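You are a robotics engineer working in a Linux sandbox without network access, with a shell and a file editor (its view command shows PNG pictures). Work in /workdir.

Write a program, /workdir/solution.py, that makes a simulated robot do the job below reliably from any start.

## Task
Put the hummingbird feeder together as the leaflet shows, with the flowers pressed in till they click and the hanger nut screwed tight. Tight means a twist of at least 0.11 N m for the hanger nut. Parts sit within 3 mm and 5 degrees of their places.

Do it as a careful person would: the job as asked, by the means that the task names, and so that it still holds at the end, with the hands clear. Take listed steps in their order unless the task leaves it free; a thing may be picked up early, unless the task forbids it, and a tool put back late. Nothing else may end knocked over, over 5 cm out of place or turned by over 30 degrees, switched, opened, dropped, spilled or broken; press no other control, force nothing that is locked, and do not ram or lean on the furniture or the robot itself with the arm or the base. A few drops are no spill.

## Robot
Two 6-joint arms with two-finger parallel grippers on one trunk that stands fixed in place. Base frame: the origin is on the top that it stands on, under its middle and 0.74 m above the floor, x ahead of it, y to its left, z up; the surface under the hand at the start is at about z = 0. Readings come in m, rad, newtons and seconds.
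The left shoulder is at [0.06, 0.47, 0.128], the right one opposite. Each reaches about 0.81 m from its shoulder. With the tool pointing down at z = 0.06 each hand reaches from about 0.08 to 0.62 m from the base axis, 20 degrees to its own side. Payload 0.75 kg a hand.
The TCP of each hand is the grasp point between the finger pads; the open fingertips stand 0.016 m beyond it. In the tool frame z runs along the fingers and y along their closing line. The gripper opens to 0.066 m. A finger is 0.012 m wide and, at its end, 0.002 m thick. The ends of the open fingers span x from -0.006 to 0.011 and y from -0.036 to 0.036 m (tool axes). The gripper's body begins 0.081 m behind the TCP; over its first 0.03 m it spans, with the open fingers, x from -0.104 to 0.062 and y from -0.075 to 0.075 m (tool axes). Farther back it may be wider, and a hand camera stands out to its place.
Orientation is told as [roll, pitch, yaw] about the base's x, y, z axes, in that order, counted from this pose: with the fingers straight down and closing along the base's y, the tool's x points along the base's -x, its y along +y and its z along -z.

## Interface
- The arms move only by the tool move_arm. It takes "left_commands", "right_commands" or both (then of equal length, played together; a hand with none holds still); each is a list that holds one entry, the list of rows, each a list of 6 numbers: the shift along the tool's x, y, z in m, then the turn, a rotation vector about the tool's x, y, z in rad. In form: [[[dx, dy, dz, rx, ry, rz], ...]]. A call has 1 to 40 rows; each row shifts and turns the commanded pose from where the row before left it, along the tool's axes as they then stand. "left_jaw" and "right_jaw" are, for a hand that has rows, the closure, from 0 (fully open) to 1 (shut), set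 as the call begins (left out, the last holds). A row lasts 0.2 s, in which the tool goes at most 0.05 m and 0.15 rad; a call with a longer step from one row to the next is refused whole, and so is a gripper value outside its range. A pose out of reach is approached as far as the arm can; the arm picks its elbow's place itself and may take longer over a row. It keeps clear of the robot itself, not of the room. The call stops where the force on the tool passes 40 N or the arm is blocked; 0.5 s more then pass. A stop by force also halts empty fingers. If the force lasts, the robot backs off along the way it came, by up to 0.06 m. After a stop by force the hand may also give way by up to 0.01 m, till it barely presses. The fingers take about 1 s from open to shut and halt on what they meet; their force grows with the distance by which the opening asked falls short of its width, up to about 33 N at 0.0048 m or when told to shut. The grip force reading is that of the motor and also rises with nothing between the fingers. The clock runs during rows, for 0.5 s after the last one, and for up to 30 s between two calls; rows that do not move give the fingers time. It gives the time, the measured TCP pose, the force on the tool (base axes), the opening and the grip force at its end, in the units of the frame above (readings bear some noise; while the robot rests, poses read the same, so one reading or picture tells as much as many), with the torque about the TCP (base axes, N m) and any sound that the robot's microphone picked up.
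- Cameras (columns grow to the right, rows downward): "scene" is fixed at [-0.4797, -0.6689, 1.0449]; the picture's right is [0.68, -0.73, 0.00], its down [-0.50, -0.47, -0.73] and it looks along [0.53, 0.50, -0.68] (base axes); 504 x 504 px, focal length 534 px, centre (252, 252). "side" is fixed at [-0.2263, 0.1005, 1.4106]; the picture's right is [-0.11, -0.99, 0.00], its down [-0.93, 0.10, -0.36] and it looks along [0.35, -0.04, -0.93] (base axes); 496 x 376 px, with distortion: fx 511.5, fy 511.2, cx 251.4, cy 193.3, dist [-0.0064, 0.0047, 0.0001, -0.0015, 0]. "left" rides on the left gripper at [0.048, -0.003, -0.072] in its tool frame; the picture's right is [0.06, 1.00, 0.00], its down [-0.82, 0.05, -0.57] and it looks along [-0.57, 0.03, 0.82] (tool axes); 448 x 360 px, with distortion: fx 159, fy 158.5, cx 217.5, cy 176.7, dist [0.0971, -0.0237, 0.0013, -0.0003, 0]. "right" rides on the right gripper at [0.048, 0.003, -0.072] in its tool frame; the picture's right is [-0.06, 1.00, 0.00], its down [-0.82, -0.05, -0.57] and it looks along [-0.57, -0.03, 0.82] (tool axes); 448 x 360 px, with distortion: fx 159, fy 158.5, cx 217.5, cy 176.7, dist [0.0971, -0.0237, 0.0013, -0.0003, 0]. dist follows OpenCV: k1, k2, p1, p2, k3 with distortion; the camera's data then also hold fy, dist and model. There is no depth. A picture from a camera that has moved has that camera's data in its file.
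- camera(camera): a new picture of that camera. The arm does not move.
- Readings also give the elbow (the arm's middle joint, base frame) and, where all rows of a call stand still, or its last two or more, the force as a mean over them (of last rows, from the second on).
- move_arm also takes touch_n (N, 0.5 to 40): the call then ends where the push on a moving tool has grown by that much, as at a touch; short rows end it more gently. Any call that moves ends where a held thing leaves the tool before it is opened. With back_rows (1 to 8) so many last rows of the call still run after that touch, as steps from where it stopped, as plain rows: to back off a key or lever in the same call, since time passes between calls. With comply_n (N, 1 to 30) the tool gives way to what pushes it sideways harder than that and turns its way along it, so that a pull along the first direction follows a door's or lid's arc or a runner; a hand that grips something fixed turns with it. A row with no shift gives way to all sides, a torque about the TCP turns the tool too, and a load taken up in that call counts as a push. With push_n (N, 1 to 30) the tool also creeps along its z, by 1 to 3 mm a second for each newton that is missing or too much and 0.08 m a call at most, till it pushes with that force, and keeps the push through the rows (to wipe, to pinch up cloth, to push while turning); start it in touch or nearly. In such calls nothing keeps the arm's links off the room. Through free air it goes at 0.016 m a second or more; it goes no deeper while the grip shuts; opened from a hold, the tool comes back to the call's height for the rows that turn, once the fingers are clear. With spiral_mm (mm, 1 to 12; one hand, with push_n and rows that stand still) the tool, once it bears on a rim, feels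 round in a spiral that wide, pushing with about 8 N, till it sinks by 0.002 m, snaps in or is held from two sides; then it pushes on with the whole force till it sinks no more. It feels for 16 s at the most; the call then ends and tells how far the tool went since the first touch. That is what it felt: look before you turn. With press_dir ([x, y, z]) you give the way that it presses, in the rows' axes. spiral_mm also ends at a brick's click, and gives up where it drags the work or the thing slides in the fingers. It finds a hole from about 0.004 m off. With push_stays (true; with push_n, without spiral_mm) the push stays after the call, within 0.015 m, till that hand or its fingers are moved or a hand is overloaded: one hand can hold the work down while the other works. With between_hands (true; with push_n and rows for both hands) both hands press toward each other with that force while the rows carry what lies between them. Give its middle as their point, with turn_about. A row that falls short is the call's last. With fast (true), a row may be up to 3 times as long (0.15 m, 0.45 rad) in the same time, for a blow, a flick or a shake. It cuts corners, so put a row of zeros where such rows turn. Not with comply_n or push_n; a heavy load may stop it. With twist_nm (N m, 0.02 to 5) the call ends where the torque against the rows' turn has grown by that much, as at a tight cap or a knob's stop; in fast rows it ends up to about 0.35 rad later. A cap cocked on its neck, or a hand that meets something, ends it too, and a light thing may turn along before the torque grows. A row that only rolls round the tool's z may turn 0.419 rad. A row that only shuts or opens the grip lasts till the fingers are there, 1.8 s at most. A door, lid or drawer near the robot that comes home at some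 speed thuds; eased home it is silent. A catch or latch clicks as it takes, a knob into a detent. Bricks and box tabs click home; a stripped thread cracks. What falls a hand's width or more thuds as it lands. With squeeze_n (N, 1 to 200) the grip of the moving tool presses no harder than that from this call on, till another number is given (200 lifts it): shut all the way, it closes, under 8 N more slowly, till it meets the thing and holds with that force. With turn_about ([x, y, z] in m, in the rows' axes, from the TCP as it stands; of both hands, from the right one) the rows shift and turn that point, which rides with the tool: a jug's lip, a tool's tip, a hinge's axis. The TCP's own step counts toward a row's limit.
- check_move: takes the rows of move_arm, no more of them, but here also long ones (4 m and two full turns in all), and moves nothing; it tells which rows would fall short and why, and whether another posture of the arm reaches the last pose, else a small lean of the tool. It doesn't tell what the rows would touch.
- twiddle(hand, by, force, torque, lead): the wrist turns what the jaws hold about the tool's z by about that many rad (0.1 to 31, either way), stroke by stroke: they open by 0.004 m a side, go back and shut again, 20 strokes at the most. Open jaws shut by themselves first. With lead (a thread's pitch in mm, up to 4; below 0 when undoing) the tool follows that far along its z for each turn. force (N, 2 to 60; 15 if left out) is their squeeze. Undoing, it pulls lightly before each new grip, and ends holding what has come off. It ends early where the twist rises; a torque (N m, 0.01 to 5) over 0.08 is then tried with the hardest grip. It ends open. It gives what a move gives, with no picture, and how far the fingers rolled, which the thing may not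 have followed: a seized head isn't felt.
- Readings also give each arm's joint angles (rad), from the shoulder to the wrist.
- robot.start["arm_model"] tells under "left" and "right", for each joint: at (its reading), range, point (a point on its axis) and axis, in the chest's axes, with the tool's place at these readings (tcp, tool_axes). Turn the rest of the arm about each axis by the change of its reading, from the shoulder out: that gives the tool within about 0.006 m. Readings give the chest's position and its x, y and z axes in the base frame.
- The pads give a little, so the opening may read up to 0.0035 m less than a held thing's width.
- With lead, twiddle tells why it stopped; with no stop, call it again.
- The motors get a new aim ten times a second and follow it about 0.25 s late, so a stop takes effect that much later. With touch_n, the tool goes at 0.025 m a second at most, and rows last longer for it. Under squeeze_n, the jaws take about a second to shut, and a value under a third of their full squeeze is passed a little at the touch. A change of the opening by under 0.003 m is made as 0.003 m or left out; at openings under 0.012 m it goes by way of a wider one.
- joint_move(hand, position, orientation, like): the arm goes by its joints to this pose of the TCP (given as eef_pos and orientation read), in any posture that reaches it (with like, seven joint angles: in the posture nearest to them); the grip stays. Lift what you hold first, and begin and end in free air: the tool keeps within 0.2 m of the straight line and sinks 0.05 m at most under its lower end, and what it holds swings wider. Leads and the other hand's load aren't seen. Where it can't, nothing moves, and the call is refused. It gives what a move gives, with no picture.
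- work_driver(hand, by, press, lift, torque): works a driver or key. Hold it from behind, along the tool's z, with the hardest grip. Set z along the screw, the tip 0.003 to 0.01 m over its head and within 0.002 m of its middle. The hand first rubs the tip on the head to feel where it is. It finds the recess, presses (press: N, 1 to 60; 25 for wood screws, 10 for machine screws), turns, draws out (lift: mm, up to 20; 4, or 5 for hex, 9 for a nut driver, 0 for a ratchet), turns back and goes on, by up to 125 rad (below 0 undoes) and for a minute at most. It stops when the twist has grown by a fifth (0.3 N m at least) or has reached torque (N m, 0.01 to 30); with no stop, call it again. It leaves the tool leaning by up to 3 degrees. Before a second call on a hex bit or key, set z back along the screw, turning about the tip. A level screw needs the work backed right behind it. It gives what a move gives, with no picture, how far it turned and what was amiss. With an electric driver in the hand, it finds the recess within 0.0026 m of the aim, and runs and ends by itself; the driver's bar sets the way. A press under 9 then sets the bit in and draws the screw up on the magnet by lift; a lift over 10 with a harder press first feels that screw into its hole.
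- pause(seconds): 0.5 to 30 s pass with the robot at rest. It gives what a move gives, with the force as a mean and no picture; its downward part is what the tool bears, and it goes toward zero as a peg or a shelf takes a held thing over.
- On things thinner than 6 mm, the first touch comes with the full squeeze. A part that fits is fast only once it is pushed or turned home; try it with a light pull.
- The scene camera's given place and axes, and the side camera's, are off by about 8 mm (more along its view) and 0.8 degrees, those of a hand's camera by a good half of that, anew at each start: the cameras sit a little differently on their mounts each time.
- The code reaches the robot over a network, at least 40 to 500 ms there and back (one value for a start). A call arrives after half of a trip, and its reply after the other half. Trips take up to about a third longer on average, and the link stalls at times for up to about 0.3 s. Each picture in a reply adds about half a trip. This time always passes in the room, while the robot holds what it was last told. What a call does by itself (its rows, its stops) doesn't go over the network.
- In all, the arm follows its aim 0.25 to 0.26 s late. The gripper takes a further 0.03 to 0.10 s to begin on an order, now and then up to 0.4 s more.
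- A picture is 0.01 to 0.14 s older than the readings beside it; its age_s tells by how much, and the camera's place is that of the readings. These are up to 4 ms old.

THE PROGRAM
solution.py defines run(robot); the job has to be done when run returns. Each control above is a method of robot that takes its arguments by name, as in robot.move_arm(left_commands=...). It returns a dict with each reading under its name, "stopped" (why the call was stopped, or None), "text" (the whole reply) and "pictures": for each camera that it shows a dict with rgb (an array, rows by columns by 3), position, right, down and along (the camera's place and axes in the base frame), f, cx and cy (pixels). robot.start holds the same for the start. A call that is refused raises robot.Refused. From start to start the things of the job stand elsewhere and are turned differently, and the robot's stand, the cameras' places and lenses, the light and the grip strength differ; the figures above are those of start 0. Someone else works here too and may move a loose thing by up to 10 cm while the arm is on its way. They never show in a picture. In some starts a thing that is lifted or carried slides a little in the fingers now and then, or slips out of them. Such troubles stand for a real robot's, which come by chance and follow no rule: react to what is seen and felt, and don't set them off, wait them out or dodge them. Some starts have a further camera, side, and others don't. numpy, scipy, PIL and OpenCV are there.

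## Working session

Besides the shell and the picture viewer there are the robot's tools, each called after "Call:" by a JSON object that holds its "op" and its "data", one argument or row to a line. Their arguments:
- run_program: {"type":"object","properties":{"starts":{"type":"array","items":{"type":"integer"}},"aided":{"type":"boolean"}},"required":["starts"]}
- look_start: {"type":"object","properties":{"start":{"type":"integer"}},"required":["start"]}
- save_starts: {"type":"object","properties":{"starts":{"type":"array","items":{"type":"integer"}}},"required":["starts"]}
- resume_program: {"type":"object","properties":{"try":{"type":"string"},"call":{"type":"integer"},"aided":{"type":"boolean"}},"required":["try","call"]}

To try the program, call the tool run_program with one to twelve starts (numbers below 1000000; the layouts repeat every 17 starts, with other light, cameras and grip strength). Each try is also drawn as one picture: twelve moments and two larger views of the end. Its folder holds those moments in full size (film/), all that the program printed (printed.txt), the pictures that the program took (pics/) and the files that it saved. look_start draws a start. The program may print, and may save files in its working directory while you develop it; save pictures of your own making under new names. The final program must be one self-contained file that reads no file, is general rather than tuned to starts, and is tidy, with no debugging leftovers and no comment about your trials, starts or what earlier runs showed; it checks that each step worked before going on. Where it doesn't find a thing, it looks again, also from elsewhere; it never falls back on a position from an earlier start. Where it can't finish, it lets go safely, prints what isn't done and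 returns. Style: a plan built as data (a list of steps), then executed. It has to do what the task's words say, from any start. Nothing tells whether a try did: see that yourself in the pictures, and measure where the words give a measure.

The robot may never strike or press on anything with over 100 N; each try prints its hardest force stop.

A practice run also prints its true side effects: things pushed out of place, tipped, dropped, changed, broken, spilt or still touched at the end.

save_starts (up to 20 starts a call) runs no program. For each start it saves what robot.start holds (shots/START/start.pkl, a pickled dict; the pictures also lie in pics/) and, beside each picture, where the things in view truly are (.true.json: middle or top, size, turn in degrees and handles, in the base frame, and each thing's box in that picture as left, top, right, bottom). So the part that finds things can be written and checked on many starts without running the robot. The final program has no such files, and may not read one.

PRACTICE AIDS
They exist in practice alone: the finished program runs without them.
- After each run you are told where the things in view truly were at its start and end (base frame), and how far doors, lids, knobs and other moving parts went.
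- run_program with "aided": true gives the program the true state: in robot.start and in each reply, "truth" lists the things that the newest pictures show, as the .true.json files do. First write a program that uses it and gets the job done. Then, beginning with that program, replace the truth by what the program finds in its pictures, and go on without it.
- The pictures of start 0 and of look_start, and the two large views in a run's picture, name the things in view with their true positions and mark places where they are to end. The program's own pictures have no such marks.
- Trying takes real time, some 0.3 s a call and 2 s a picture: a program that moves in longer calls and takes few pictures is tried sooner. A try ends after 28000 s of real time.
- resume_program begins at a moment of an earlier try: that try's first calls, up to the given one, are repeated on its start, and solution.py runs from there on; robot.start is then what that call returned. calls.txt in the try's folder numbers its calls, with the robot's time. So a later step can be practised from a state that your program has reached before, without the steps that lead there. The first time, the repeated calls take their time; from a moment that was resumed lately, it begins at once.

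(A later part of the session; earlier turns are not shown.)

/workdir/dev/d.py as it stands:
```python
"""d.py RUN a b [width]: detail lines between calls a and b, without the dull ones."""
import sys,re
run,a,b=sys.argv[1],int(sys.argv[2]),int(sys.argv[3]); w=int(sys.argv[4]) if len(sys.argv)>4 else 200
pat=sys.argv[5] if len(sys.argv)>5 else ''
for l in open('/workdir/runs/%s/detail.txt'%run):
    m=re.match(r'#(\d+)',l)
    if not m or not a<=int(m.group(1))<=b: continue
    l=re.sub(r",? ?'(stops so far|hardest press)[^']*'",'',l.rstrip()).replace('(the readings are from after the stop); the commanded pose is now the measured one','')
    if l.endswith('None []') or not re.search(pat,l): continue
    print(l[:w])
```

View /workdir/runs/054_start195/film.png

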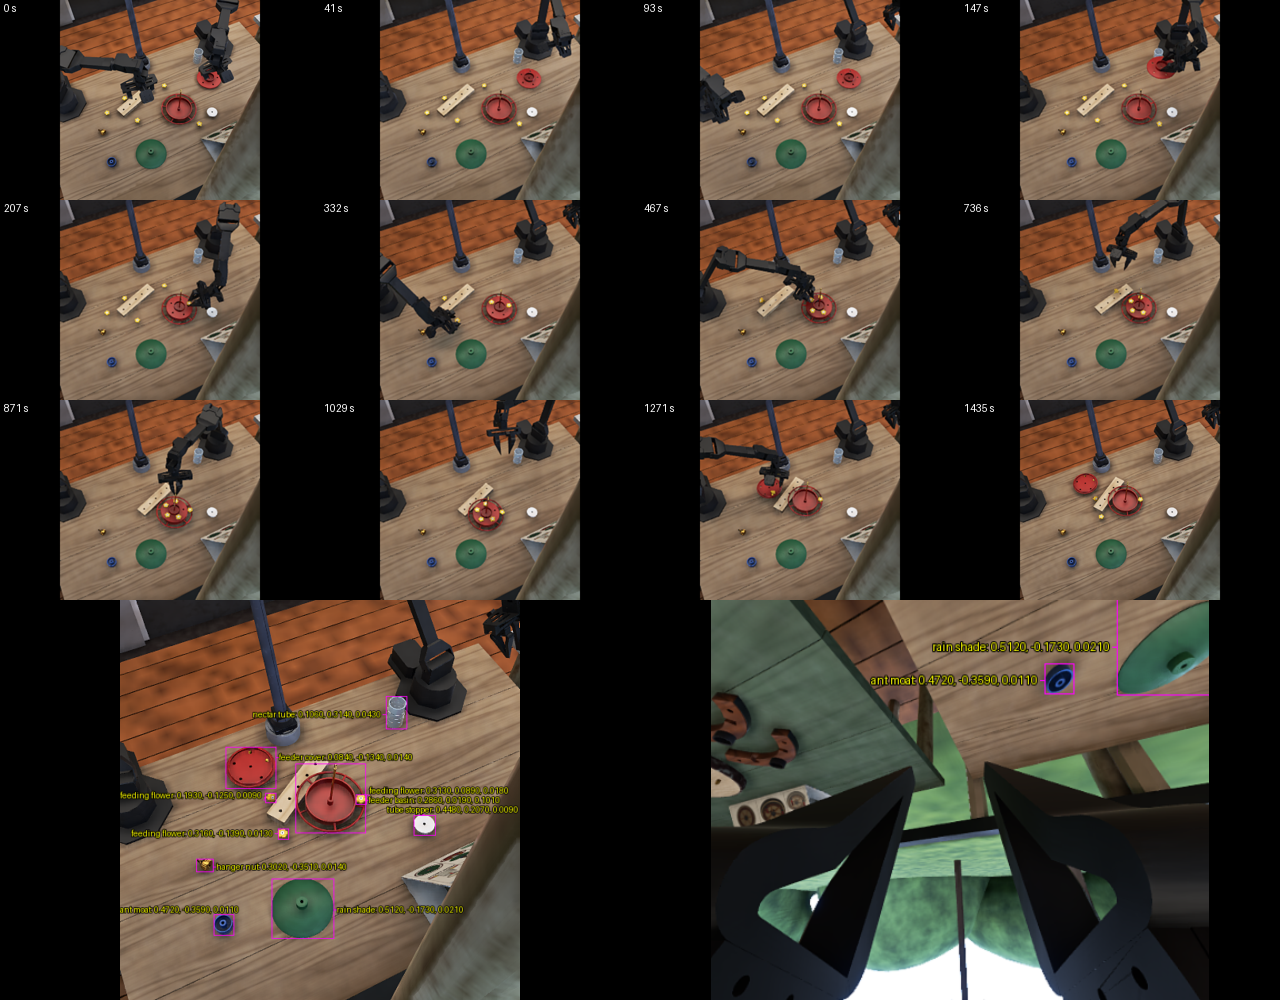

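```bash
cd /workdir/dev; python3 d.py 054_start195 250 700 250
```

```text
#254 look left w47.4 fl0.96 MISS
#254 APPROACH flower@table p[ 167.9 -173.6    0. ] tilt 0.2 az 78 spin -27.7 sup 0.96/1.00 TRUE [175, -175, 13] foot 0.0 tilt 0 left pitch 30 final True q [-1.32  0.7   1.14 -0.3   0.78 -2.59]
#266 look left w37.0  MISS fl
#266 SETBACK the flower wasn't gripped ['plant', 'bring', 'grip']
#270 look left w26.9 ba0.68 co0.87 sh1.00 fl0.74 fl0.83 fl0.92 MISS fl
#270 APPROACH basin@table p[348.3  62.5  -0.2] tilt 0.0 az -76 spin 18.2 sup 0.68/0.73 TRUE [356, 61, 97] foot 0.0 tilt 0 left pitch -12 final Shift(by=array([0., 0., 0.]), spin=1.2566370614359172) q [-0.91  0.33  1.1  -0.11  1.48  0.45]
#280 look left w4.8 ba0.76 co0.88 sh0.99 st0.76 fl0.71 fl0.81 fl0.95 MISS fl basin@left p[ 43.4   0.2 194.7] tilt 0.7 az -52 spin 11.1 sup 0.76/0.65 TRUE [353, 62, 115] foot 0.016 tilt 1
#286 look left w16.8 ba0.66 co0.88 sh0.98 st0.72 fl0.70 fl0.78 fl0.91 MISS fl
#286 PUT basin@table p[343.9  63.5  -0. ] tilt 0.0 az 11 spin 18.5 sup 0.66/0.70 TRUE [350, 62, 97] foot 0.0 tilt 0
#286 MOVED FEEDER [0. 0. 0.] 72 basin@table p[343.9  63.5  -0. ] tilt 0.0 az 11 spin 18.5 sup 0.66/0.70 TRUE [350, 62, 97] foot 0.0 tilt 0
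#290 look right w47.4 fl0.94 nu0.94 MISS fl
#290 APPROACH flower@table p[ 214.9 -288.4   -0. ] tilt 0.8 az -179 spin 35.7 sup 0.94/1.00 TRUE [219, -289, 13] foot 0.0 tilt 0 right pitch 24 final True q [ 0.45 -0.11  2.32  0.42  1.14  0.83]
#296 look right w24.5 fl0.89 fl0.81 nu0.73 MISS  flower@right p[-5.3  0.4 30.8] tilt 1.0 az 155 spin 35.7 sup 0.89/0.79 TRUE [220, -288, 59] foot 0.046 tilt 1
#300 look right w24.5 ba0.88 co0.92 fl0.91 fl0.81 fl0.85 fl0.96 MISS  flower@right p[-4.1  0.8 31.7] tilt 1.5 az -164 spin 35.6 sup 0.91/0.77 TRUE [306, 66, 115] foot 0.103 tilt 1
#303 look right w24.5 ba0.94 co0.73 fl0.91 fl0.99 fl0.93 MISS  flower@right p[-3.8  0.6 32.1] tilt 0.4 az -177 spin 35.7 sup 0.91/0.72 TRUE [307, 35, 52] foot 0.039 tilt 2
#311   PECK flower aim [ 0.  0. 12.] got [-0.3 -0.4  4.2] True F [-1.8, -4.2, 1.1]
#315   t=473.4 move_arm None ['heard: snap']
#315   press 7 True [304.4  36.3  19.4] F [-3.3, -1.3, 8.5]
#316   press 0 True [304.5  36.2  19.6] F [-0.2, 0.0, -0.4]
#320 look right w37.5 ba0.88 co0.78 fl0.93 fl0.99 fl0.92 MISS
#320 LEFT flower@cover p[-38.7  28.3   0.9] tilt 0.1 az -169 spin -0.2 sup 0.93/1.00 TRUE [309, 36, 33] foot 0.02 tilt 0
#320 STEP press in flower 4 of 5 True t 478.4 real 129 cpu 11
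#324 look right w47.5 fl0.62 MISS
#327 look right w47.5 fl0.86 MISS
#327 APPROACH flower@table p[ 174.2 -175.5    2.3] tilt 61.3 az -106 spin 12.3 sup 0.86/1.00 TRUE [176, -187, 9] foot -0.012 tilt 59 right pitch 29 final False q [ 1.21  0.36  1.73 -0.02  1.51 -0.12]
#337 look right w25.5 fl0.99 nu0.77 MISS  flower@right p[-18.2   0.8  16.4] tilt 60.9 az -106 spin -20.3 sup 0.99/0.60 TRUE [180, -192, 46] foot 0.026 tilt 61
#340 look right w21.6 ba0.67 mo1.00 fl0.91 fl0.92 nu0.91 MISS  flower@right p[-14.4  -0.2  24.7] tilt 76.3 az 117 spin 0.4 sup 0.92/0.83 TRUE [228, -38, 38] foot 0.018 tilt 77
#343 look right w21.5 ba0.69 co0.71 mo0.69 fl0.71 fl0.67 fl0.90 nu0.82 MISS  flower@right p[-14.6  -0.3  25.5] tilt 85.0 az 120 spin 0.8 sup 0.90/0.82 TRUE [226, -44, 47] foot 0.028 tilt 86
#348   t=535.7 move_arm stopped in row 8 (right hand): the force on the tool passed its limit at 44 N  ['stopped in row 8 (right hand): the force on the tool passed its limit at 44 N ']
#352 look right w37.6 ba0.67 co0.76 mo0.77 fl0.93 fl0.93 nu0.90 MISS fl
#352 PUT flower@table p[227.8 -45.    3. ] tilt 60.0 az 120 spin 17.7 sup None TRUE [227, -37, 35] foot 0.018 tilt 90
#356 look right w37.6 ba0.66 co0.87 fl0.98 fl0.90 fl0.92 MISS fl
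#359 look right w37.6 ba0.71 co0.71 fl0.96 MISS fl
#362 look right w37.6 ba0.75 co0.79 fl0.97 fl0.84 fl0.96 MISS fl
#365 look right w37.6 sh1.00 nu0.89 MISS fl
#368 look right w37.6 co0.72 sh0.85 mo0.79 nu0.83 MISS fl
#371 look right w37.6 ba0.67 co0.77 sh0.96 mo0.86 fl0.74 fl0.74 nu0.81 MISS fl
#374 look right w37.6 ba0.60 co0.71 fl0.88 fl0.92 fl0.90 nu1.00 MISS fl
#377 look right w37.6 ba0.74 fl0.60 MISS
#382 look left w47.9 sh0.72 fl0.80 nu0.94 MISS fl
#385 look left w47.9 ba0.68 co0.69 sh0.76 fl0.92 fl0.94 MISS fl
#389 look right w37.6 ba0.70 co0.75 fl0.66 fl0.89 MISS fl
#392 look right w37.6 ba0.76 co0.76 fl0.96 MISS fl
#395 look right w37.6 sh0.98 mo0.96 nu0.78 MISS fl
#398 look right w37.6 ba0.59 co0.62 sh1.00 mo0.84 nu0.81 MISS fl
#401 look right w37.6 ba0.66 co0.66 sh1.00 mo0.82 fl0.76 fl0.66 fl0.75 nu0.90 MISS
#406 look left w47.9 fl1.00 MISS fl
#409 look left w47.9 ba0.73 co0.88 tu1.00 fl0.94 fl0.86 fl0.94 fl0.91 MISS fl
#414 look right w37.6 ba0.69 co0.74 st0.67 fl0.98 fl0.88 fl0.90 fl0.72 MISS
#418 look left w47.9 fl0.73 MISS fl
#418 APPROACH flower@table p[218.4 -30.8   7.9] tilt 71.7 az 123 spin 23.9 sup None TRUE [227, -37, 35] foot 0.018 tilt 90 left pitch -30 final True q [-1.37  0.25  1.9   0.35  0.47 -0.66]
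#432   t=716.5 move_arm None ["left hand out of reach, approached as far as the arm can: row 1 (row 1: the arm can't take that pose from this posture; short by 0.0 m and 0.087 rad)"]
#435 look left w37.0  MISS fl
#435 SETBACK the flower wasn't gripped ['plant', 'bring', 'grip']
#439 look left w37.0 ba0.69 co0.65 fl0.96 fl0.82 fl0.71 fl0.92 fl0.59 MISS
#442 look left w48.0  MISS fl
#446 look left w48.0 ba0.63 co0.68 sh0.71 fl0.85 fl0.94 fl0.70 MISS
#450 look left w48.0 ba0.59 co0.62 fl0.76 MISS fl
#454 look left w48.0 ba0.57 co0.86 fl0.94 fl0.83 fl0.89 fl0.98 fl0.65 MISS
#458 look left w48.0 fl0.80 MISS
#458 APPROACH flower@table p[222.  -24.3  15.2] tilt 86.2 az 121 spin -14.1 sup None TRUE [218, -10, 35] foot 0.018 tilt 90 left pitch 32 final True q [-1.36  0.2   2.01  0.4   0.37  2.48]
#468 look left w24.4 ba0.55 fl0.83 MISS  flower@left p[12.5  0.5 29.9] tilt 83.2 az 122 spin 1.6 sup None TRUE [225, -3, 64] foot 0.045 tilt 87
#473 look left w24.4 ba0.63 sh0.74 MISS co,fl,fl,fl flower@left p[12.5  0.5 29.9] tilt 1.3 az -26 spin 1.6 sup None TRUE [392, 151, 58] foot 0.044 tilt 5
#476 look left w24.4 sh0.75 MISS co,fl,fl,fl flower@left p[12.5  0.5 29.9] tilt 0.5 az -47 spin 1.6 sup None TRUE [374, 128, 53] foot 0.039 tilt 5
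#479   PECK flower aim [ 0.  0. 12.] got [ 0.6 -0.  14.1] False F [-4.5, 3.5, 4.9]
#483   PECK flower aim [-1.   0.  14.1] got [-1.5 -0.6 14.2] False F [-1.0, 2.4, 7.4]
#490   PECK flower aim [ 0.   1.5 14.2] got [1.7 1.7 5.1] True F [0.2, 1.4, 1.3]
#495   press 7 True [360.4 108.5  22.7] F [3.5, 0.0, 14.5]
#496   press 10 True [360.1 109.1  22.3] F [3.7, -2.4, 21.2]
#497   press 0 True [359.1 109.3  23.3] F [-1.6, 0.9, -0.2]
#501 look left w37.4 ba0.64 co0.56 sh0.78 MISS fl,fl,fl,fl
#501 LEFT flower@cover p[48.  -0.   4.1] tilt 0.0 az 17 spin -27.1 sup None TRUE [381, 136, 20] foot 0.007 tilt 3
#504 look left w37.4 ba0.68 co0.57 sh1.00 fl0.94 fl0.59 fl0.80 fl0.87 MISS fl
#508 look left w27.4 ba0.62 co0.79 st0.88 tu1.00 fl0.94 fl0.94 fl0.90 fl0.95 fl0.91 MISS
#508 APPROACH basin@table p[343.7  61.5  -0. ] tilt 0.1 az -6 spin 18.2 sup 0.62/0.86 TRUE [350, 61, 97] foot 0.0 tilt 0 left pitch 12 final Shift(by=array([ 0.0225, -0.039 ,  0.    ]), spin=0) q [-1.02  0.29  1.16  0.07  1.45  2.65]
#516 look left w4.8 ba0.73 co0.89 st0.86 fl0.84 fl0.94 fl0.91 MISS fl basin@left p[-34.7   0.2 194.3] tilt 0.6 az -37 spin 24.3 sup 0.73/0.75 TRUE [372, 23, 116] foot 0.018 tilt 0
#525 look left w16.8 ba0.63 co0.79 st0.85 fl0.96 fl0.94 fl0.90 fl0.78 fl0.88 MISS
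#525 PUT basin@table p[364.9  20.9  -0. ] tilt 0.0 az -75 spin 18.8 sup 0.63/0.83 TRUE [371, 22, 97] foot 0.0 tilt 0
#525 MOVED FEEDER [ 22.5 -39.    0. ] 0 basin@table p[364.9  20.9  -0. ] tilt 0.0 az -75 spin 18.8 sup 0.63/0.83 TRUE [371, 22, 97] foot 0.0 tilt 0
#528 look left w26.8 ba0.60 co0.81 sh0.85 st0.89 fl0.88 fl0.96 fl0.95 fl0.93 fl0.98 MISS
#528 APPROACH basin@table p[364.7  20.9  -0. ] tilt 0.0 az -58 spin 18.7 sup 0.60/0.79 TRUE [371, 22, 97] foot 0.0 tilt 0 left pitch 18 final Shift(by=array([-0.0125, -0.0217,  0.    ]), spin=0) q [-1.08  0.42  0.97  0.2   1.46  2.38]
#535 look left w4.6 ba0.75 co0.89 sh0.77 st0.77 fl0.69 fl0.94 fl0.93 fl0.90 MISS  basin@left p[-51.3   0.9 187.5] tilt 0.9 az -55 spin -34.8 sup 0.75/0.70 TRUE [359, 3, 116] foot 0.018 tilt 0
#541 look left w16.7 co0.64 sh1.00 st0.87 fl0.96 fl0.93 fl0.93 fl0.91 fl0.94 MISS
#541 PUT basin@table p[348.1  -0.7   0. ] tilt 0.0 az 114 spin 18.9 sup None TRUE [356, 3, 101] foot -0.004 tilt 4
#541 MOVED FEEDER [-12.5 -21.7   0. ] 0 basin@table p[348.1  -0.7   0. ] tilt 0.0 az 114 spin 18.9 sup None TRUE [356, 3, 101] foot -0.004 tilt 4
#544 look left w26.7 co0.83 st0.88 fl0.98 fl0.94 fl0.93 fl0.96 fl0.94 MISS
#544 APPROACH basin@table p[348.1  -0.6   0.1] tilt 0.0 az 26 spin 18.7 sup None TRUE [356, 3, 101] foot -0.004 tilt 4 left pitch 18 final Shift(by=array([-0.0125, -0.0217,  0.    ]), spin=0) q [-1.11  0.42  0.96  0.15  1.43  2.55]
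#551 look left w5.3 ba0.74 co0.83 st0.78 fl0.92 fl0.96 fl0.93 fl0.91 fl0.86 nu0.88 MISS  basin@left p[-52.4   5.5 183.3] tilt 1.2 az 31 spin 25.8 sup 0.74/0.69 TRUE [342, -22, 119] foot 0.017 tilt 3
#560 look left w17.3 st0.74 fl0.85 fl0.72 fl0.85 fl0.90 fl0.80 MISS co
#560 PUT basin@table p[345.4 -20.1   0. ] tilt 0.0 az 30 spin 19.7 sup None TRUE [352, -16, 107] foot -0.013 tilt 11
#560 MOVED FEEDER [-12.5 -21.7   0. ] 0 basin@table p[345.4 -20.1   0. ] tilt 0.0 az 30 spin 19.7 sup None TRUE [352, -16, 107] foot -0.013 tilt 11
#563 look left w27.3 sh1.00 st0.77 fl0.91 fl0.61 fl0.94 fl0.70 fl0.79 MISS ba,co
#566 look left w27.3 sh1.00 st0.70 fl0.91 fl0.58 fl0.76 fl0.80 fl0.71 MISS ba,co
#571 look left w27.3 sh0.97 fl0.86 fl0.78 MISS ba,co,fl,fl,fl
#575 look right w37.6 st0.87 fl0.96 MISS ba,co,fl,fl,fl
#578 look right w37.6 sh1.00 mo0.84 fl0.88 fl0.78 nu0.76 MISS ba,co,fl,fl
#581 look right w37.6 fl0.69 fl0.96 fl0.98 nu0.70 MISS ba,co,fl,fl
#584 look right w37.6 fl0.65 MISS ba,co,fl,fl
#587 look right w37.6 ba0.70 MISS co,fl,fl
#590 look right w26.6 st0.81 fl0.98 MISS co,fl,fl,fl
#590 APPROACH basin@table p[336.6  12.4   0.2] tilt 0.0 az -6 spin 22.1 sup None TRUE [352, -16, 107] foot -0.013 tilt 11 right pitch 54 final Shift(by=array([-0.0217, -0.0125,  0.    ]), spin=0) q [0.71 0.29 1.51 0.98 1.07 1.59]
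#598 look right w17.0 st0.98 MISS co,fl,fl,fl
#598 SETBACK the basin wasn't gripped ['plant', 'bring', 'g', 'move_feeder', 'grip']
#604 look left w47.3 fl0.80 MISS ba,co,fl,fl,fl,fl
#604 APPROACH flower@table p[305.5 -48.1  32.5] tilt 0.8 az 26 spin 0.7 sup 0.80/1.00 TRUE [304, -48, 52] foot 0.037 tilt 11 left pitch 36 final True q [-1.3   0.37  1.63  0.58  0.65  2.1 ]
#611   t=1018.6 move_arm None ['heard: pop']
#615 look left w37.0 fl0.82 MISS ba,co,fl,fl,fl,fl
#615 SETBACK the flower wasn't gripped ['plant', 'bring', 'grip']
#619 look left w37.0 co0.56 sh0.95 st0.68 fl0.96 MISS fl,fl,fl,fl
#622 look left w48.0 ba0.61 fl0.95 fl0.86 fl0.88 fl0.87 fl0.71 MISS
#622 APPROACH flower@table p[315.5  -0.1  32.3] tilt 0.1 az 45 spin 0.4 sup 0.71/1.00 TRUE [315, 1, 39] foot 0.025 tilt 4 left pitch 24 final True q [-1.27  0.68  1.02  0.38  1.46  1.4 ]
#632 look left w24.8 fl0.95 MISS ba,co,fl,fl flower@left p[-4.4 -0.6 32.9] tilt 0.4 az -20 spin 35.0 sup 0.95/0.82 TRUE [318, 6, 81] foot 0.067 tilt 4
#636 look left w24.8 sh1.00 st0.74 fl0.96 MISS ba,co,fl,fl,fl,fl flower@left p[-5.4 -0.7 35.2] tilt 0.1 az -37 spin 35.3 sup 0.96/0.82 TRUE [385, 17, 116] foot 0.103 tilt 3
#640 look left w24.8 fl0.97 MISS ba,co,fl,fl,fl,fl flower@left p[-5.8 -0.9 35.9] tilt 0.1 az -78 spin 35.5 sup 0.97/0.82 TRUE [263, 52, 119] foot 0.106 tilt 3
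#644 look left w24.8 st0.96 fl0.94 MISS ba,co,fl,fl,fl,fl flower@left p[-6.  -0.9 36.3] tilt 0.9 az -28 spin 35.6 sup 0.94/0.81 TRUE [509, 29, 118] foot 0.104 tilt 4
#647 look left w24.8 tu0.90 fl0.95 MISS ba,co,fl,fl,fl,fl flower@left p[-6.3 -0.9 36.6] tilt 0.1 az 18 spin 35.7 sup 0.95/0.81 TRUE [382, 89, 121] foot 0.108 tilt 3
#650 look left w24.6 st0.58 fl0.94 MISS ba,co,fl,fl,fl,fl flower@left p[-6.4 -0.9 36.4] tilt 0.7 az -38 spin 35.9 sup 0.94/0.81 TRUE [450, -11, 70] foot 0.056 tilt 3
#652   t=1095.1 move_arm None ['heard: pop, thud']
#654 look left w24.5 ba0.56 MISS co,fl,fl,fl,fl,fl flower@left p[-6.4 -0.9 36.4] tilt 0.7 az 38 spin 35.9 sup None TRUE [277, -18, 130] foot 0.109 tilt 78
#659 look left w24.5  MISS co,fl,fl,fl,fl,fl flower@left p[-6.4 -0.9 36.4] tilt 0.6 az 27 spin 35.9 sup None TRUE [253, 66, 66] foot 0.046 tilt 78
#659 SETBACK the flower doesn't come over its place ['plant', 'bring', 'carry']
#662 look left w24.5 ba0.57 MISS co,fl,fl,fl,fl,fl flower@left p[-6.4 -0.9 36.4] tilt 0.2 az 22 spin 35.9 sup None TRUE [253, 66, 112] foot 0.092 tilt 78
#668 look left w24.5 ba0.69 MISS co,fl,fl,fl,fl,fl flower@left p[-6.4 -0.9 36.4] tilt 0.2 az 108 spin 35.9 sup None TRUE [151, 125, 61] foot 0.041 tilt 78
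#675 look left w37.5 ba0.83 fl0.80 MISS co,fl,fl,fl,fl
#675 PUT flower@table p[133.1 128.6   2.1] tilt 59.1 az -9 spin -32.3 sup 0.80/1.00 TRUE [145, 130, 9] foot -0.012 tilt 60
#679 look left w47.5 fl0.92 MISS co,fl,fl,fl,fl
#679 APPROACH flower@table p[133.1 128.8   2.1] tilt 59.1 az -9 spin 35.3 sup 0.92/1.00 TRUE [145, 130, 9] foot -0.012 tilt 60 left pitch -29 final True q [-1.05  0.33  1.78 -0.42  1.33  2.4 ]
#685 look left w25.6 fl0.96 MISS co,fl,fl,fl,fl flower@left p[-6.3 -2.7 30. ] tilt 57.6 az -17 spin -23.7 sup 0.96/0.78 TRUE [145, 130, 53] foot 0.032 tilt 59
#690 look left w25.6 ba0.80 sh0.98 fl0.92 MISS co,fl,fl,fl,fl flower@left p[-6.7 -2.5 29.6] tilt 0.5 az 75 spin -23.1 sup 0.92/0.82 TRUE [250, -17, 118] foot 0.103 tilt 8
#690 SETBACK the flower can't be put in its place as it is held ['plant', 'bring', 'carry', 'best_frame']
#692 look left w25.6 ba0.79 sh0.98 fl0.91 MISS co,fl,fl,fl,fl flower@left p[-6.9 -2.2 29.6] tilt 1.4 az 108 spin -23.2 sup 0.91/0.83 TRUE [250, -17, 119] foot 0.104 tilt 8
#695 look left w25.6 fl0.97 MISS co,fl,fl,fl,fl flower@left p[-7.3 -2.2 29.5] tilt 0.8 az -42 spin -23.0 sup 0.97/0.77 TRUE [238, -157, 60] foot 0.045 tilt 7
```

```bash
cd /workdir/dev; grep SURVEY ../runs/054_start195/detail.txt; for r in ../runs/*start{8,25,42,59,76,93,110,127,144,161,178}/detail.txt; do echo $r $(grep -o "{'.*" $r | head -1); done 2>/dev/null; cat src/75_survey.py; cat src/60_space.py
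```

```text
#56 SURVEY basin [-7.9  3.5  0.3] tilt 0/0 n28; cover [-9.2  2.2 -0.6] tilt 0/0 n21; shade [-6.7  3.2 -1. ] tilt 0/0 n15; stopper [-7.7  2.4 -0.4] tilt 0/0 n10; moat [-5.6  3.2  0. ] tilt 0/0 n8; tube [-9.6  1.  -0.4] tilt 0/0 n5; flower [-6.1  1.8 -0.7] tilt 1/0 n11; flower [-6.2  2.6 -0.7] tilt 1/0 n13; flower [-7.5  1.4 -0.7] tilt 0/0 n10; flower [-8.3  3.1 -0.7] tilt 0/0 n5; flower [-7.2  2.  -0.7] tilt 0/0 n5; nut [-5.7  2.7  0.9] tilt 88/90 n13 [] {'leaflet': array([634.5, 297.8,   0. ]), 'rack': array([ 61., 391.,   0.])}
../runs/027_start8/detail.txt {'leaflet': array([634.5, 294.8, 0. ]), 'rack': array([ 697., -620., 0.])}
../runs/030_start25/detail.txt {'leaflet': array([634.5, 297.8, 0. ]), 'rack': array([ 199., -119., 0.])}
../runs/031_start42/detail.txt {'leaflet': array([634.5, 300.8, 0. ]), 'rack': array([ 202., -119., 0.])}
../runs/032_start59/detail.txt {'leaflet': array([634.5, 300.8, 0. ]), 'rack': array([ 202., -119., 0.])}
../runs/039_start76/detail.txt {'leaflet': array([634.5, 300.8, 0. ]), 'rack': array([ 202., -119., 0.])}
../runs/042_start93/detail.txt {'leaflet': array([634.5, 297.8, 0. ]), 'rack': array([ 202., -122., 0.])}
../runs/045_start110/detail.txt {'leaflet': array([634.5, 300.8, 0. ]), 'rack': array([ 202., -119., 0.])}
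../runs/048_start127/detail.txt {'leaflet': array([634.5, 300.8, 0. ]), 'rack': array([ 199., -119., 0.])}
../runs/049_start144/detail.txt {'leaflet': array([634.5, 300.8, 0. ]), 'rack': array([ 202., -119., 0.])}
../runs/*start161/detail.txt
../runs/*start178/detail.txt
# ---------------------------------------------------------------- looking round

# Poses of the right hand (x, y, z in m; yaw, pitch, roll in degrees), mirrored for the left.
SURVEY = [(0.30, -0.10, 0.27, 25, 0, 0), (0.24, -0.13, 0.26, 150, 10, 15), (0.17, -0.27, 0.24, 185, 5, -10),
          (0.27, -0.43, 0.24, 95, 20, 25), (0.40, -0.40, 0.25, 15, 0, -20), (0.42, -0.27, 0.27, -60, 25, 20),
          (0.30, -0.22, 0.25, -95, 30, 0), (0.33, -0.24, 0.25, 40, -10, 20)]
CELL = 0.003
RACK, LEAFLET, LEAFLET_LEAN = (0.056, 0.226, 0.022), (0.193, 0.42, 0.265), 23 * DEG


def survey_joints(rig):
    side = 1 if rig.hand == 'right' else -1
    x, y, z, yaw, pitch, roll = np.array(SURVEY).T
    R = turn(2, side * yaw * DEG) @ turn(0, side * roll * DEG) @ tool_axes(0, pitch * DEG)
    return solve_joints(rig.shoulder, pose(np.c_[x, side * y, z], R))


def level_grid(low, high, step, z=0.0):
    return np.stack(np.meshgrid(*(np.arange(a, b, step) for a, b in zip(low, high)), [z], indexing='ij'), -1)[:, :, 0]


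def top_view(world, views, z):
    """The points of a level plane, and how pale they look on the whole where no part stands."""
    P = level_grid(TABLE_LOW, TABLE_HIGH, CELL, z)
    total, weights = np.zeros((2,) + P.shape[:2])
    for camera, picture in views:
        C = apply(inv(camera), P)
        uv = picture.lens.project(C)
        weight = picture.free(uv) / (C * C).sum(-1)
        total, weights = total + weight * sample(np.float32(ramp(picture.pale, 0, 0.2)), uv), weights + weight
    for place, radius in [(t.place(), t.shape.radius + 0.006) for t in world.known()] + [(np.zeros(3), 0.07)]:
        total[np.linalg.norm((P - place)[..., :2], axis=-1) < radius] = 0
    return P, np.float32(total / (weights + 1e-9))


def best_patch(P, pale, size, yaws, open_behind=False):
    """The pose at which a pale rectangle stands out best from what is round it, and how well it does."""
    offsets, found = level_grid([-0.252] * 2, [0.2535] * 2, CELL), []
    for yaw in yaws:
        X = offsets @ turn(2, yaw)
        beyond = np.abs(X[..., :2]) - np.array(size[:2]) / 2
        out = beyond.max(-1)
        inside, ring = out < 0, (out > 0.004) & (out < 0.022) & ~(open_behind & (X[..., 0] > 0))
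        sides, ends = ring & (beyond[..., 1] < 0), ring & (beyond[..., 0] < 0)
        kernel = inside / inside.sum() - 0.75 * sides / sides.sum() - 0.25 * ends / ends.sum()
        score = cv2.filter2D(pale, -1, np.float32(kernel), borderType=cv2.BORDER_CONSTANT)
        found.append((score.max(), pose(P.reshape(-1, 3)[score.argmax()] * [1, 1, 0], turn(2, yaw))))
    return max(found, key=lambda item: item[0])


def find_fixtures(world, views):
    """Finds the leaflet by its foot and the rack by its top."""
    world.fixtures.clear()
    P, pale = top_view(world, views, 0.0)
    score, T = best_patch(P, pale, (0.03, LEAFLET[1]), np.arange(-40, 41, 1.5) * DEG, open_behind=True)
    if score > 0.15:
        world.fixtures['leaflet'] = Fixture(T @ pose([LEAFLET[0] / 2 - 0.015, 0, 0]), *LEAFLET, LEAFLET_LEAN)
    P, pale = top_view(world, views, RACK[2])
    pale[(np.abs(P[..., 1]) > 0.54) | (P[..., 0] > 0.62) | (P[..., 0] < 0.03)] = 0
    for fixture in world.fixtures.values():
        pale[fixture.distance(P) < 0.03] = 0
    score, T = best_patch(P, pale, RACK, np.arange(-90, 90, 2) * DEG)
    if score > 0.15:
        world.fixtures['rack'] = Fixture(T, *RACK)


def review(world, shots):
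    """Goes through the pictures again with the arms' errors as they are now known, and finds the fixtures in them."""
    views = []
    for rig, data in shots:
        picture = world.observe(rig, data)
        views.append((rig.camera(), picture))
    find_fixtures(world, views)


def forget_drawings(world):
    """Forgets parts that seem to lie under the leaflet, since they are only drawn on it; true if there were any."""
    leaflet = world.fixtures.get('leaflet')
    drawings = [thing for thing in world.known() if leaflet and leaflet.distance(thing.place()) < 0.03]
    for thing in drawings:
        thing.forget()
    return bool(drawings)
# ---------------------------------------------------------------- free space

TIP_Z, FULL_OPENING = 0.016, 0.066
FINGER_ENDS = np.array([[-0.002, 0, TIP_Z], [0.010, 0, TIP_Z]])
HUB, FAR = np.array([-0.02, 0, -0.075]), 0.06
PARKED = np.array([-0.25, -0.75, 1.9, 0.0, 1.5, 0.0])
RANDOM = np.random.default_rng(0)


def block(xs, ys, zs, radius):
    return np.array([(*at, radius) for at in product(xs, ys, zs)]) * MM


BODY = np.concatenate([
    block([-17, 17], np.linspace(-60, 60, 7), [-98], 19), block([44], [-14, 14], [-88, -108], 19),
    block([-45, -68, -88], [-8, 8], [-110, -125], 19), block([0], [0], [-130, -160, -195], 40)])


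def finger_balls(opening):
    """Balls (x, y, z, radius) in the tool's frame that fill the wedge-shaped fingers."""
    balls = []
    for z in (14.5, 10, 5, -1, -8, -16, -25, -36, -48, -61, -73):
        back = 16 - z
        r = 1 + 0.17 * back
        balls += [(x, side * (opening / 2 / MM + r), z, r) for side in (-1, 1)
                  for x in np.linspace(-4 - 0.2 * back + r, 10.5 + 0.26 * back - r, 3)]
    return np.array(balls) * MM


def link_balls(points):
    """Balls along the upper arm and the forearm, in the base frame."""
    share = np.linspace(0, 1, 9)[:, None]
    shoulder, elbow, wrist = (points[..., k:k + 1, :] for k in (1, 2, 3))
    centres = np.concatenate([shoulder + share * (elbow - shoulder), elbow + share * (wrist - elbow)], -2)
    return centres, np.repeat([0.06, 0.04], 9)


def filling(shape):
    """Small balls that fill a part."""
    step = 0.011
    X = np.array(list(product(*[np.arange(-7, 8) * step] * 2, np.arange(0.004, shape.height, step))))
    X = np.r_[X[shape.distance(X) < 0.004], shape.hull[::2]]
    return np.c_[X, np.maximum(-shape.distance(X), 0) - np.maximum(shape.distance(X), 0)]


class Fixture:
    """A box or a wedge that stands on the table and is to be left alone; its front leans back by the given angle."""

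    def __init__(self, T, depth, width, height, lean=0.0):
        self.T, self.half, self.lean = T, np.array([depth, width, height]) / 2, lean

    def distance(self, P):
        X = apply(inv(self.T), P)
        out = np.abs(X - self.half * UP) - self.half
        front = X[..., 2] * np.sin(self.lean) - (X[..., 0] + self.half[0]) * np.cos(self.lean)
        return np.maximum(np.linalg.norm(np.maximum(out, 0), axis=-1) + np.minimum(out.max(-1), 0), front)

    def outline(self):
        X = np.array(list(product(*[np.linspace(-1, 1, 5)] * 2, [0, 1, 2]))) * self.half
        return apply(self.T, np.c_[np.maximum(X[:, 0], X[:, 2] * np.tan(self.lean) - self.half[0]), X[:, 1:]])


class Space:
    """What one arm has to keep clear of."""

    def __init__(self, world, rig, without=(), parked=False):
        self.rig, self.fixtures = rig, list(world.fixtures.values())
        self.bases = [r.shoulder for r in world.rigs.values()]
        self.things = [(t.shape, t.world()) for t in world.known() if not t.rides(rig) and t not in without]
        other = next(r for r in world.rigs.values() if r is not rig)
        points, _, T = other.chain(PARKED * mirror(other.hand) if parked else other.q)
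        hand = np.r_[BODY, finger_balls(other.opening)]
        links, radii = link_balls(points)
        self.other = np.c_[np.r_[links, apply(T, hand[:, :3])], np.r_[radii, hand[:, 3]] + 0.012]

    def gap(self, P, table=True):
        """Distance of points from the nearest obstacle, up to FAR; the table and the cover's plate may be left out."""
        flat = P.reshape(-1, 3)
        gap = np.minimum(flat[:, 2] if table else 1.0, np.minimum(0.76 - flat[:, 0], FAR + 0.06))
        for centre, radius, top in [(np.zeros(3), 0.06, 0.2)] + [(base, 0.105, 0.03) for base in self.bases]:
            gap = np.minimum(gap, np.maximum(np.hypot(*(flat - centre).T[:2]) - radius, flat[:, 2] - top))
        for fixture in self.fixtures:
            gap = np.minimum(gap, fixture.distance(flat))
        for shape, T in self.things:
            near = np.nonzero(((flat - apply(T, shape.middle)) ** 2).sum(1) < (shape.size + GRID_REACH) ** 2)[0]
            X = apply(inv(T), flat[near])
            over_plate = (X[:, 2] > PLATE - 0.002) & (shape is SHAPES['cover'] and T[2, 2] > 0 and not table)
            gap[near] = np.minimum(gap[near], np.where(over_plate, COLLAR.distance(X), shape.distance(X)))
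        low, high = self.other[:, :3].min(0) - 0.13, self.other[:, :3].max(0) + 0.13
        near = np.nonzero(((flat > low) & (flat < high)).all(1))[0]
        if len(near):
            gap[near] = np.minimum(gap[near], (cdist(flat[near], self.other[:, :3]) - self.other[:, 3]).min(1))
        return gap.reshape(P.shape[:-1])

    def room(self, T, balls, table=True):
        """The least gap around some balls that ride on these poses."""
        return np.minimum((self.gap(apply(T, balls[:, :3]), table) - balls[:, 3]).min(-1), FAR)

    def arm_room(self, q):
        """The least gap around the arm and the gripper's body, also to the upper arm and to the robot's posts."""
        points, _, T = self.rig.chain(q)
        links, radii = link_balls(points)
        gripper = apply(T, np.r_[BODY[::3, :3], [[0, 0, 0]]])
        own = np.linalg.norm(gripper[..., None, :] - links[..., None, :7, :], axis=-1) - 0.075
        hub = apply(linkage(self.rig.shoulder, q)[2], HUB)
        posts = [np.linalg.norm(hub - np.r_[foot, 0] - UP * np.minimum(hub[..., 2:], top), axis=-1) - apart
                 for foot, top, apart in ((self.rig.shoulder[:2], 0.06, 0.188), ([-0.02, 0], 0.3, 0.122))]
        around = (self.gap(links[..., 6:, :]) - radii[6:]).min(-1)
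        return np.minimum.reduce([self.room(T, BODY), around, own.min((-1, -2)), *posts])

    def clearance(self, q, balls):
        """The least gap at these joint angles; balls are the fingers and the load."""
        return np.minimum(self.arm_room(q), self.room(self.rig.chain(q)[2], balls))


def in_range(q, margin=0.0):
    return ((q > JOINT_LOW + margin) & (q < JOINT_HIGH - margin)).all(-1)


def between(a, b, step):
    return np.linspace(a, b, int(np.abs((b - a) * JOINT_LEVERS).sum() / step) + 2)


def way_out(space, q, balls):
    """Joint angles that lead out of a tight spot in short steps, each to more room or higher up."""
    steps = [q]
    while len(steps) < 16:
        near = np.clip(steps[-1] + 0.03 * unit(RANDOM.normal(size=(60, 6))) / JOINT_LEVERS, JOINT_LOW, JOINT_HIGH)
        height = np.minimum(pos(space.rig.chain(near)[2])[:, 2], 0.35)
        steps.append(near[np.argmax(np.minimum(space.clearance(near, balls), 0.04) + 0.25 * height)])
    return np.array(steps[1:])


def waypoints(space, ends, balls, scatter, count):
    """Roomy joint angles over the straight way between two ends, and a number of others strewn about these."""
    straight = between(*ends, 0.25)
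    tools = space.rig.chain(straight)[2]
    outward = np.r_[(pos(tools[0]) - space.rig.shoulder)[:2], 0]
    raised = [space.rig.joints_for(shifted(tools, UP * lift - outward * back))
              for lift in (0.04, 0.09, 0.16, 0.24) for back in (0, 0.25)]
    nodes = np.concatenate(raised)
    nodes[:, [3, 5]] = np.tile(straight[:, [3, 5]], (len(raised), 1))
    nodes = np.r_[nodes, RANDOM.choice(nodes, count) + RANDOM.normal(0, scatter, (count, 6))]
    return nodes[in_range(nodes) & (space.clearance(nodes, balls) > 0.028)]


def shortest_path(nodes, passable):
    """The shortest way from the first node to the second; its legs are checked only when they are tried."""
    cost, checked = cdist(nodes * JOINT_LEVERS, nodes * JOINT_LEVERS) + 0.03, set()
    for _ in range(250):
        length, before = dijkstra(cost, indices=1, return_predecessors=True)
        if np.isinf(length[0]):
            break
        path = [0]
        while path[-1] != 1:
            path.append(before[path[-1]])
        for a, b in zip(path, path[1:]):
            if (a, b) not in checked and not passable(between(nodes[a], nodes[b], 0.02)):
                cost[a, b] = cost[b, a] = np.inf
                break
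            checked.add((a, b))
        else:
            return nodes[path]
    return None


def find_route(space, start, goal, balls):
    """Joint angles to pass through from start to goal, by ever wider searches and at last through narrower gaps."""
    ends = np.array([start, goal])
    margin = min(0.022, space.clearance(ends, balls).min() - 0.002)
    for scatter, count, gap in ((0, 0, 0.024), (0.25, 60, 0.024), (0.7, 250, 0.024), (0.4, 100, 0.014)):
        def passable(leg):
            from_ends = cdist(leg * JOINT_LEVERS, ends * JOINT_LEVERS).min(1)
            return (space.clearance(leg, balls) >= np.minimum(margin + 5 * gap * from_ends, gap)).all()

        exits = [way_out(space, end, balls) for end in ends if count]
        route = shortest_path(np.concatenate([ends, waypoints(space, ends, balls, scatter, count), *exits]), passable)
        if route is not None:
            return route
    return None
```

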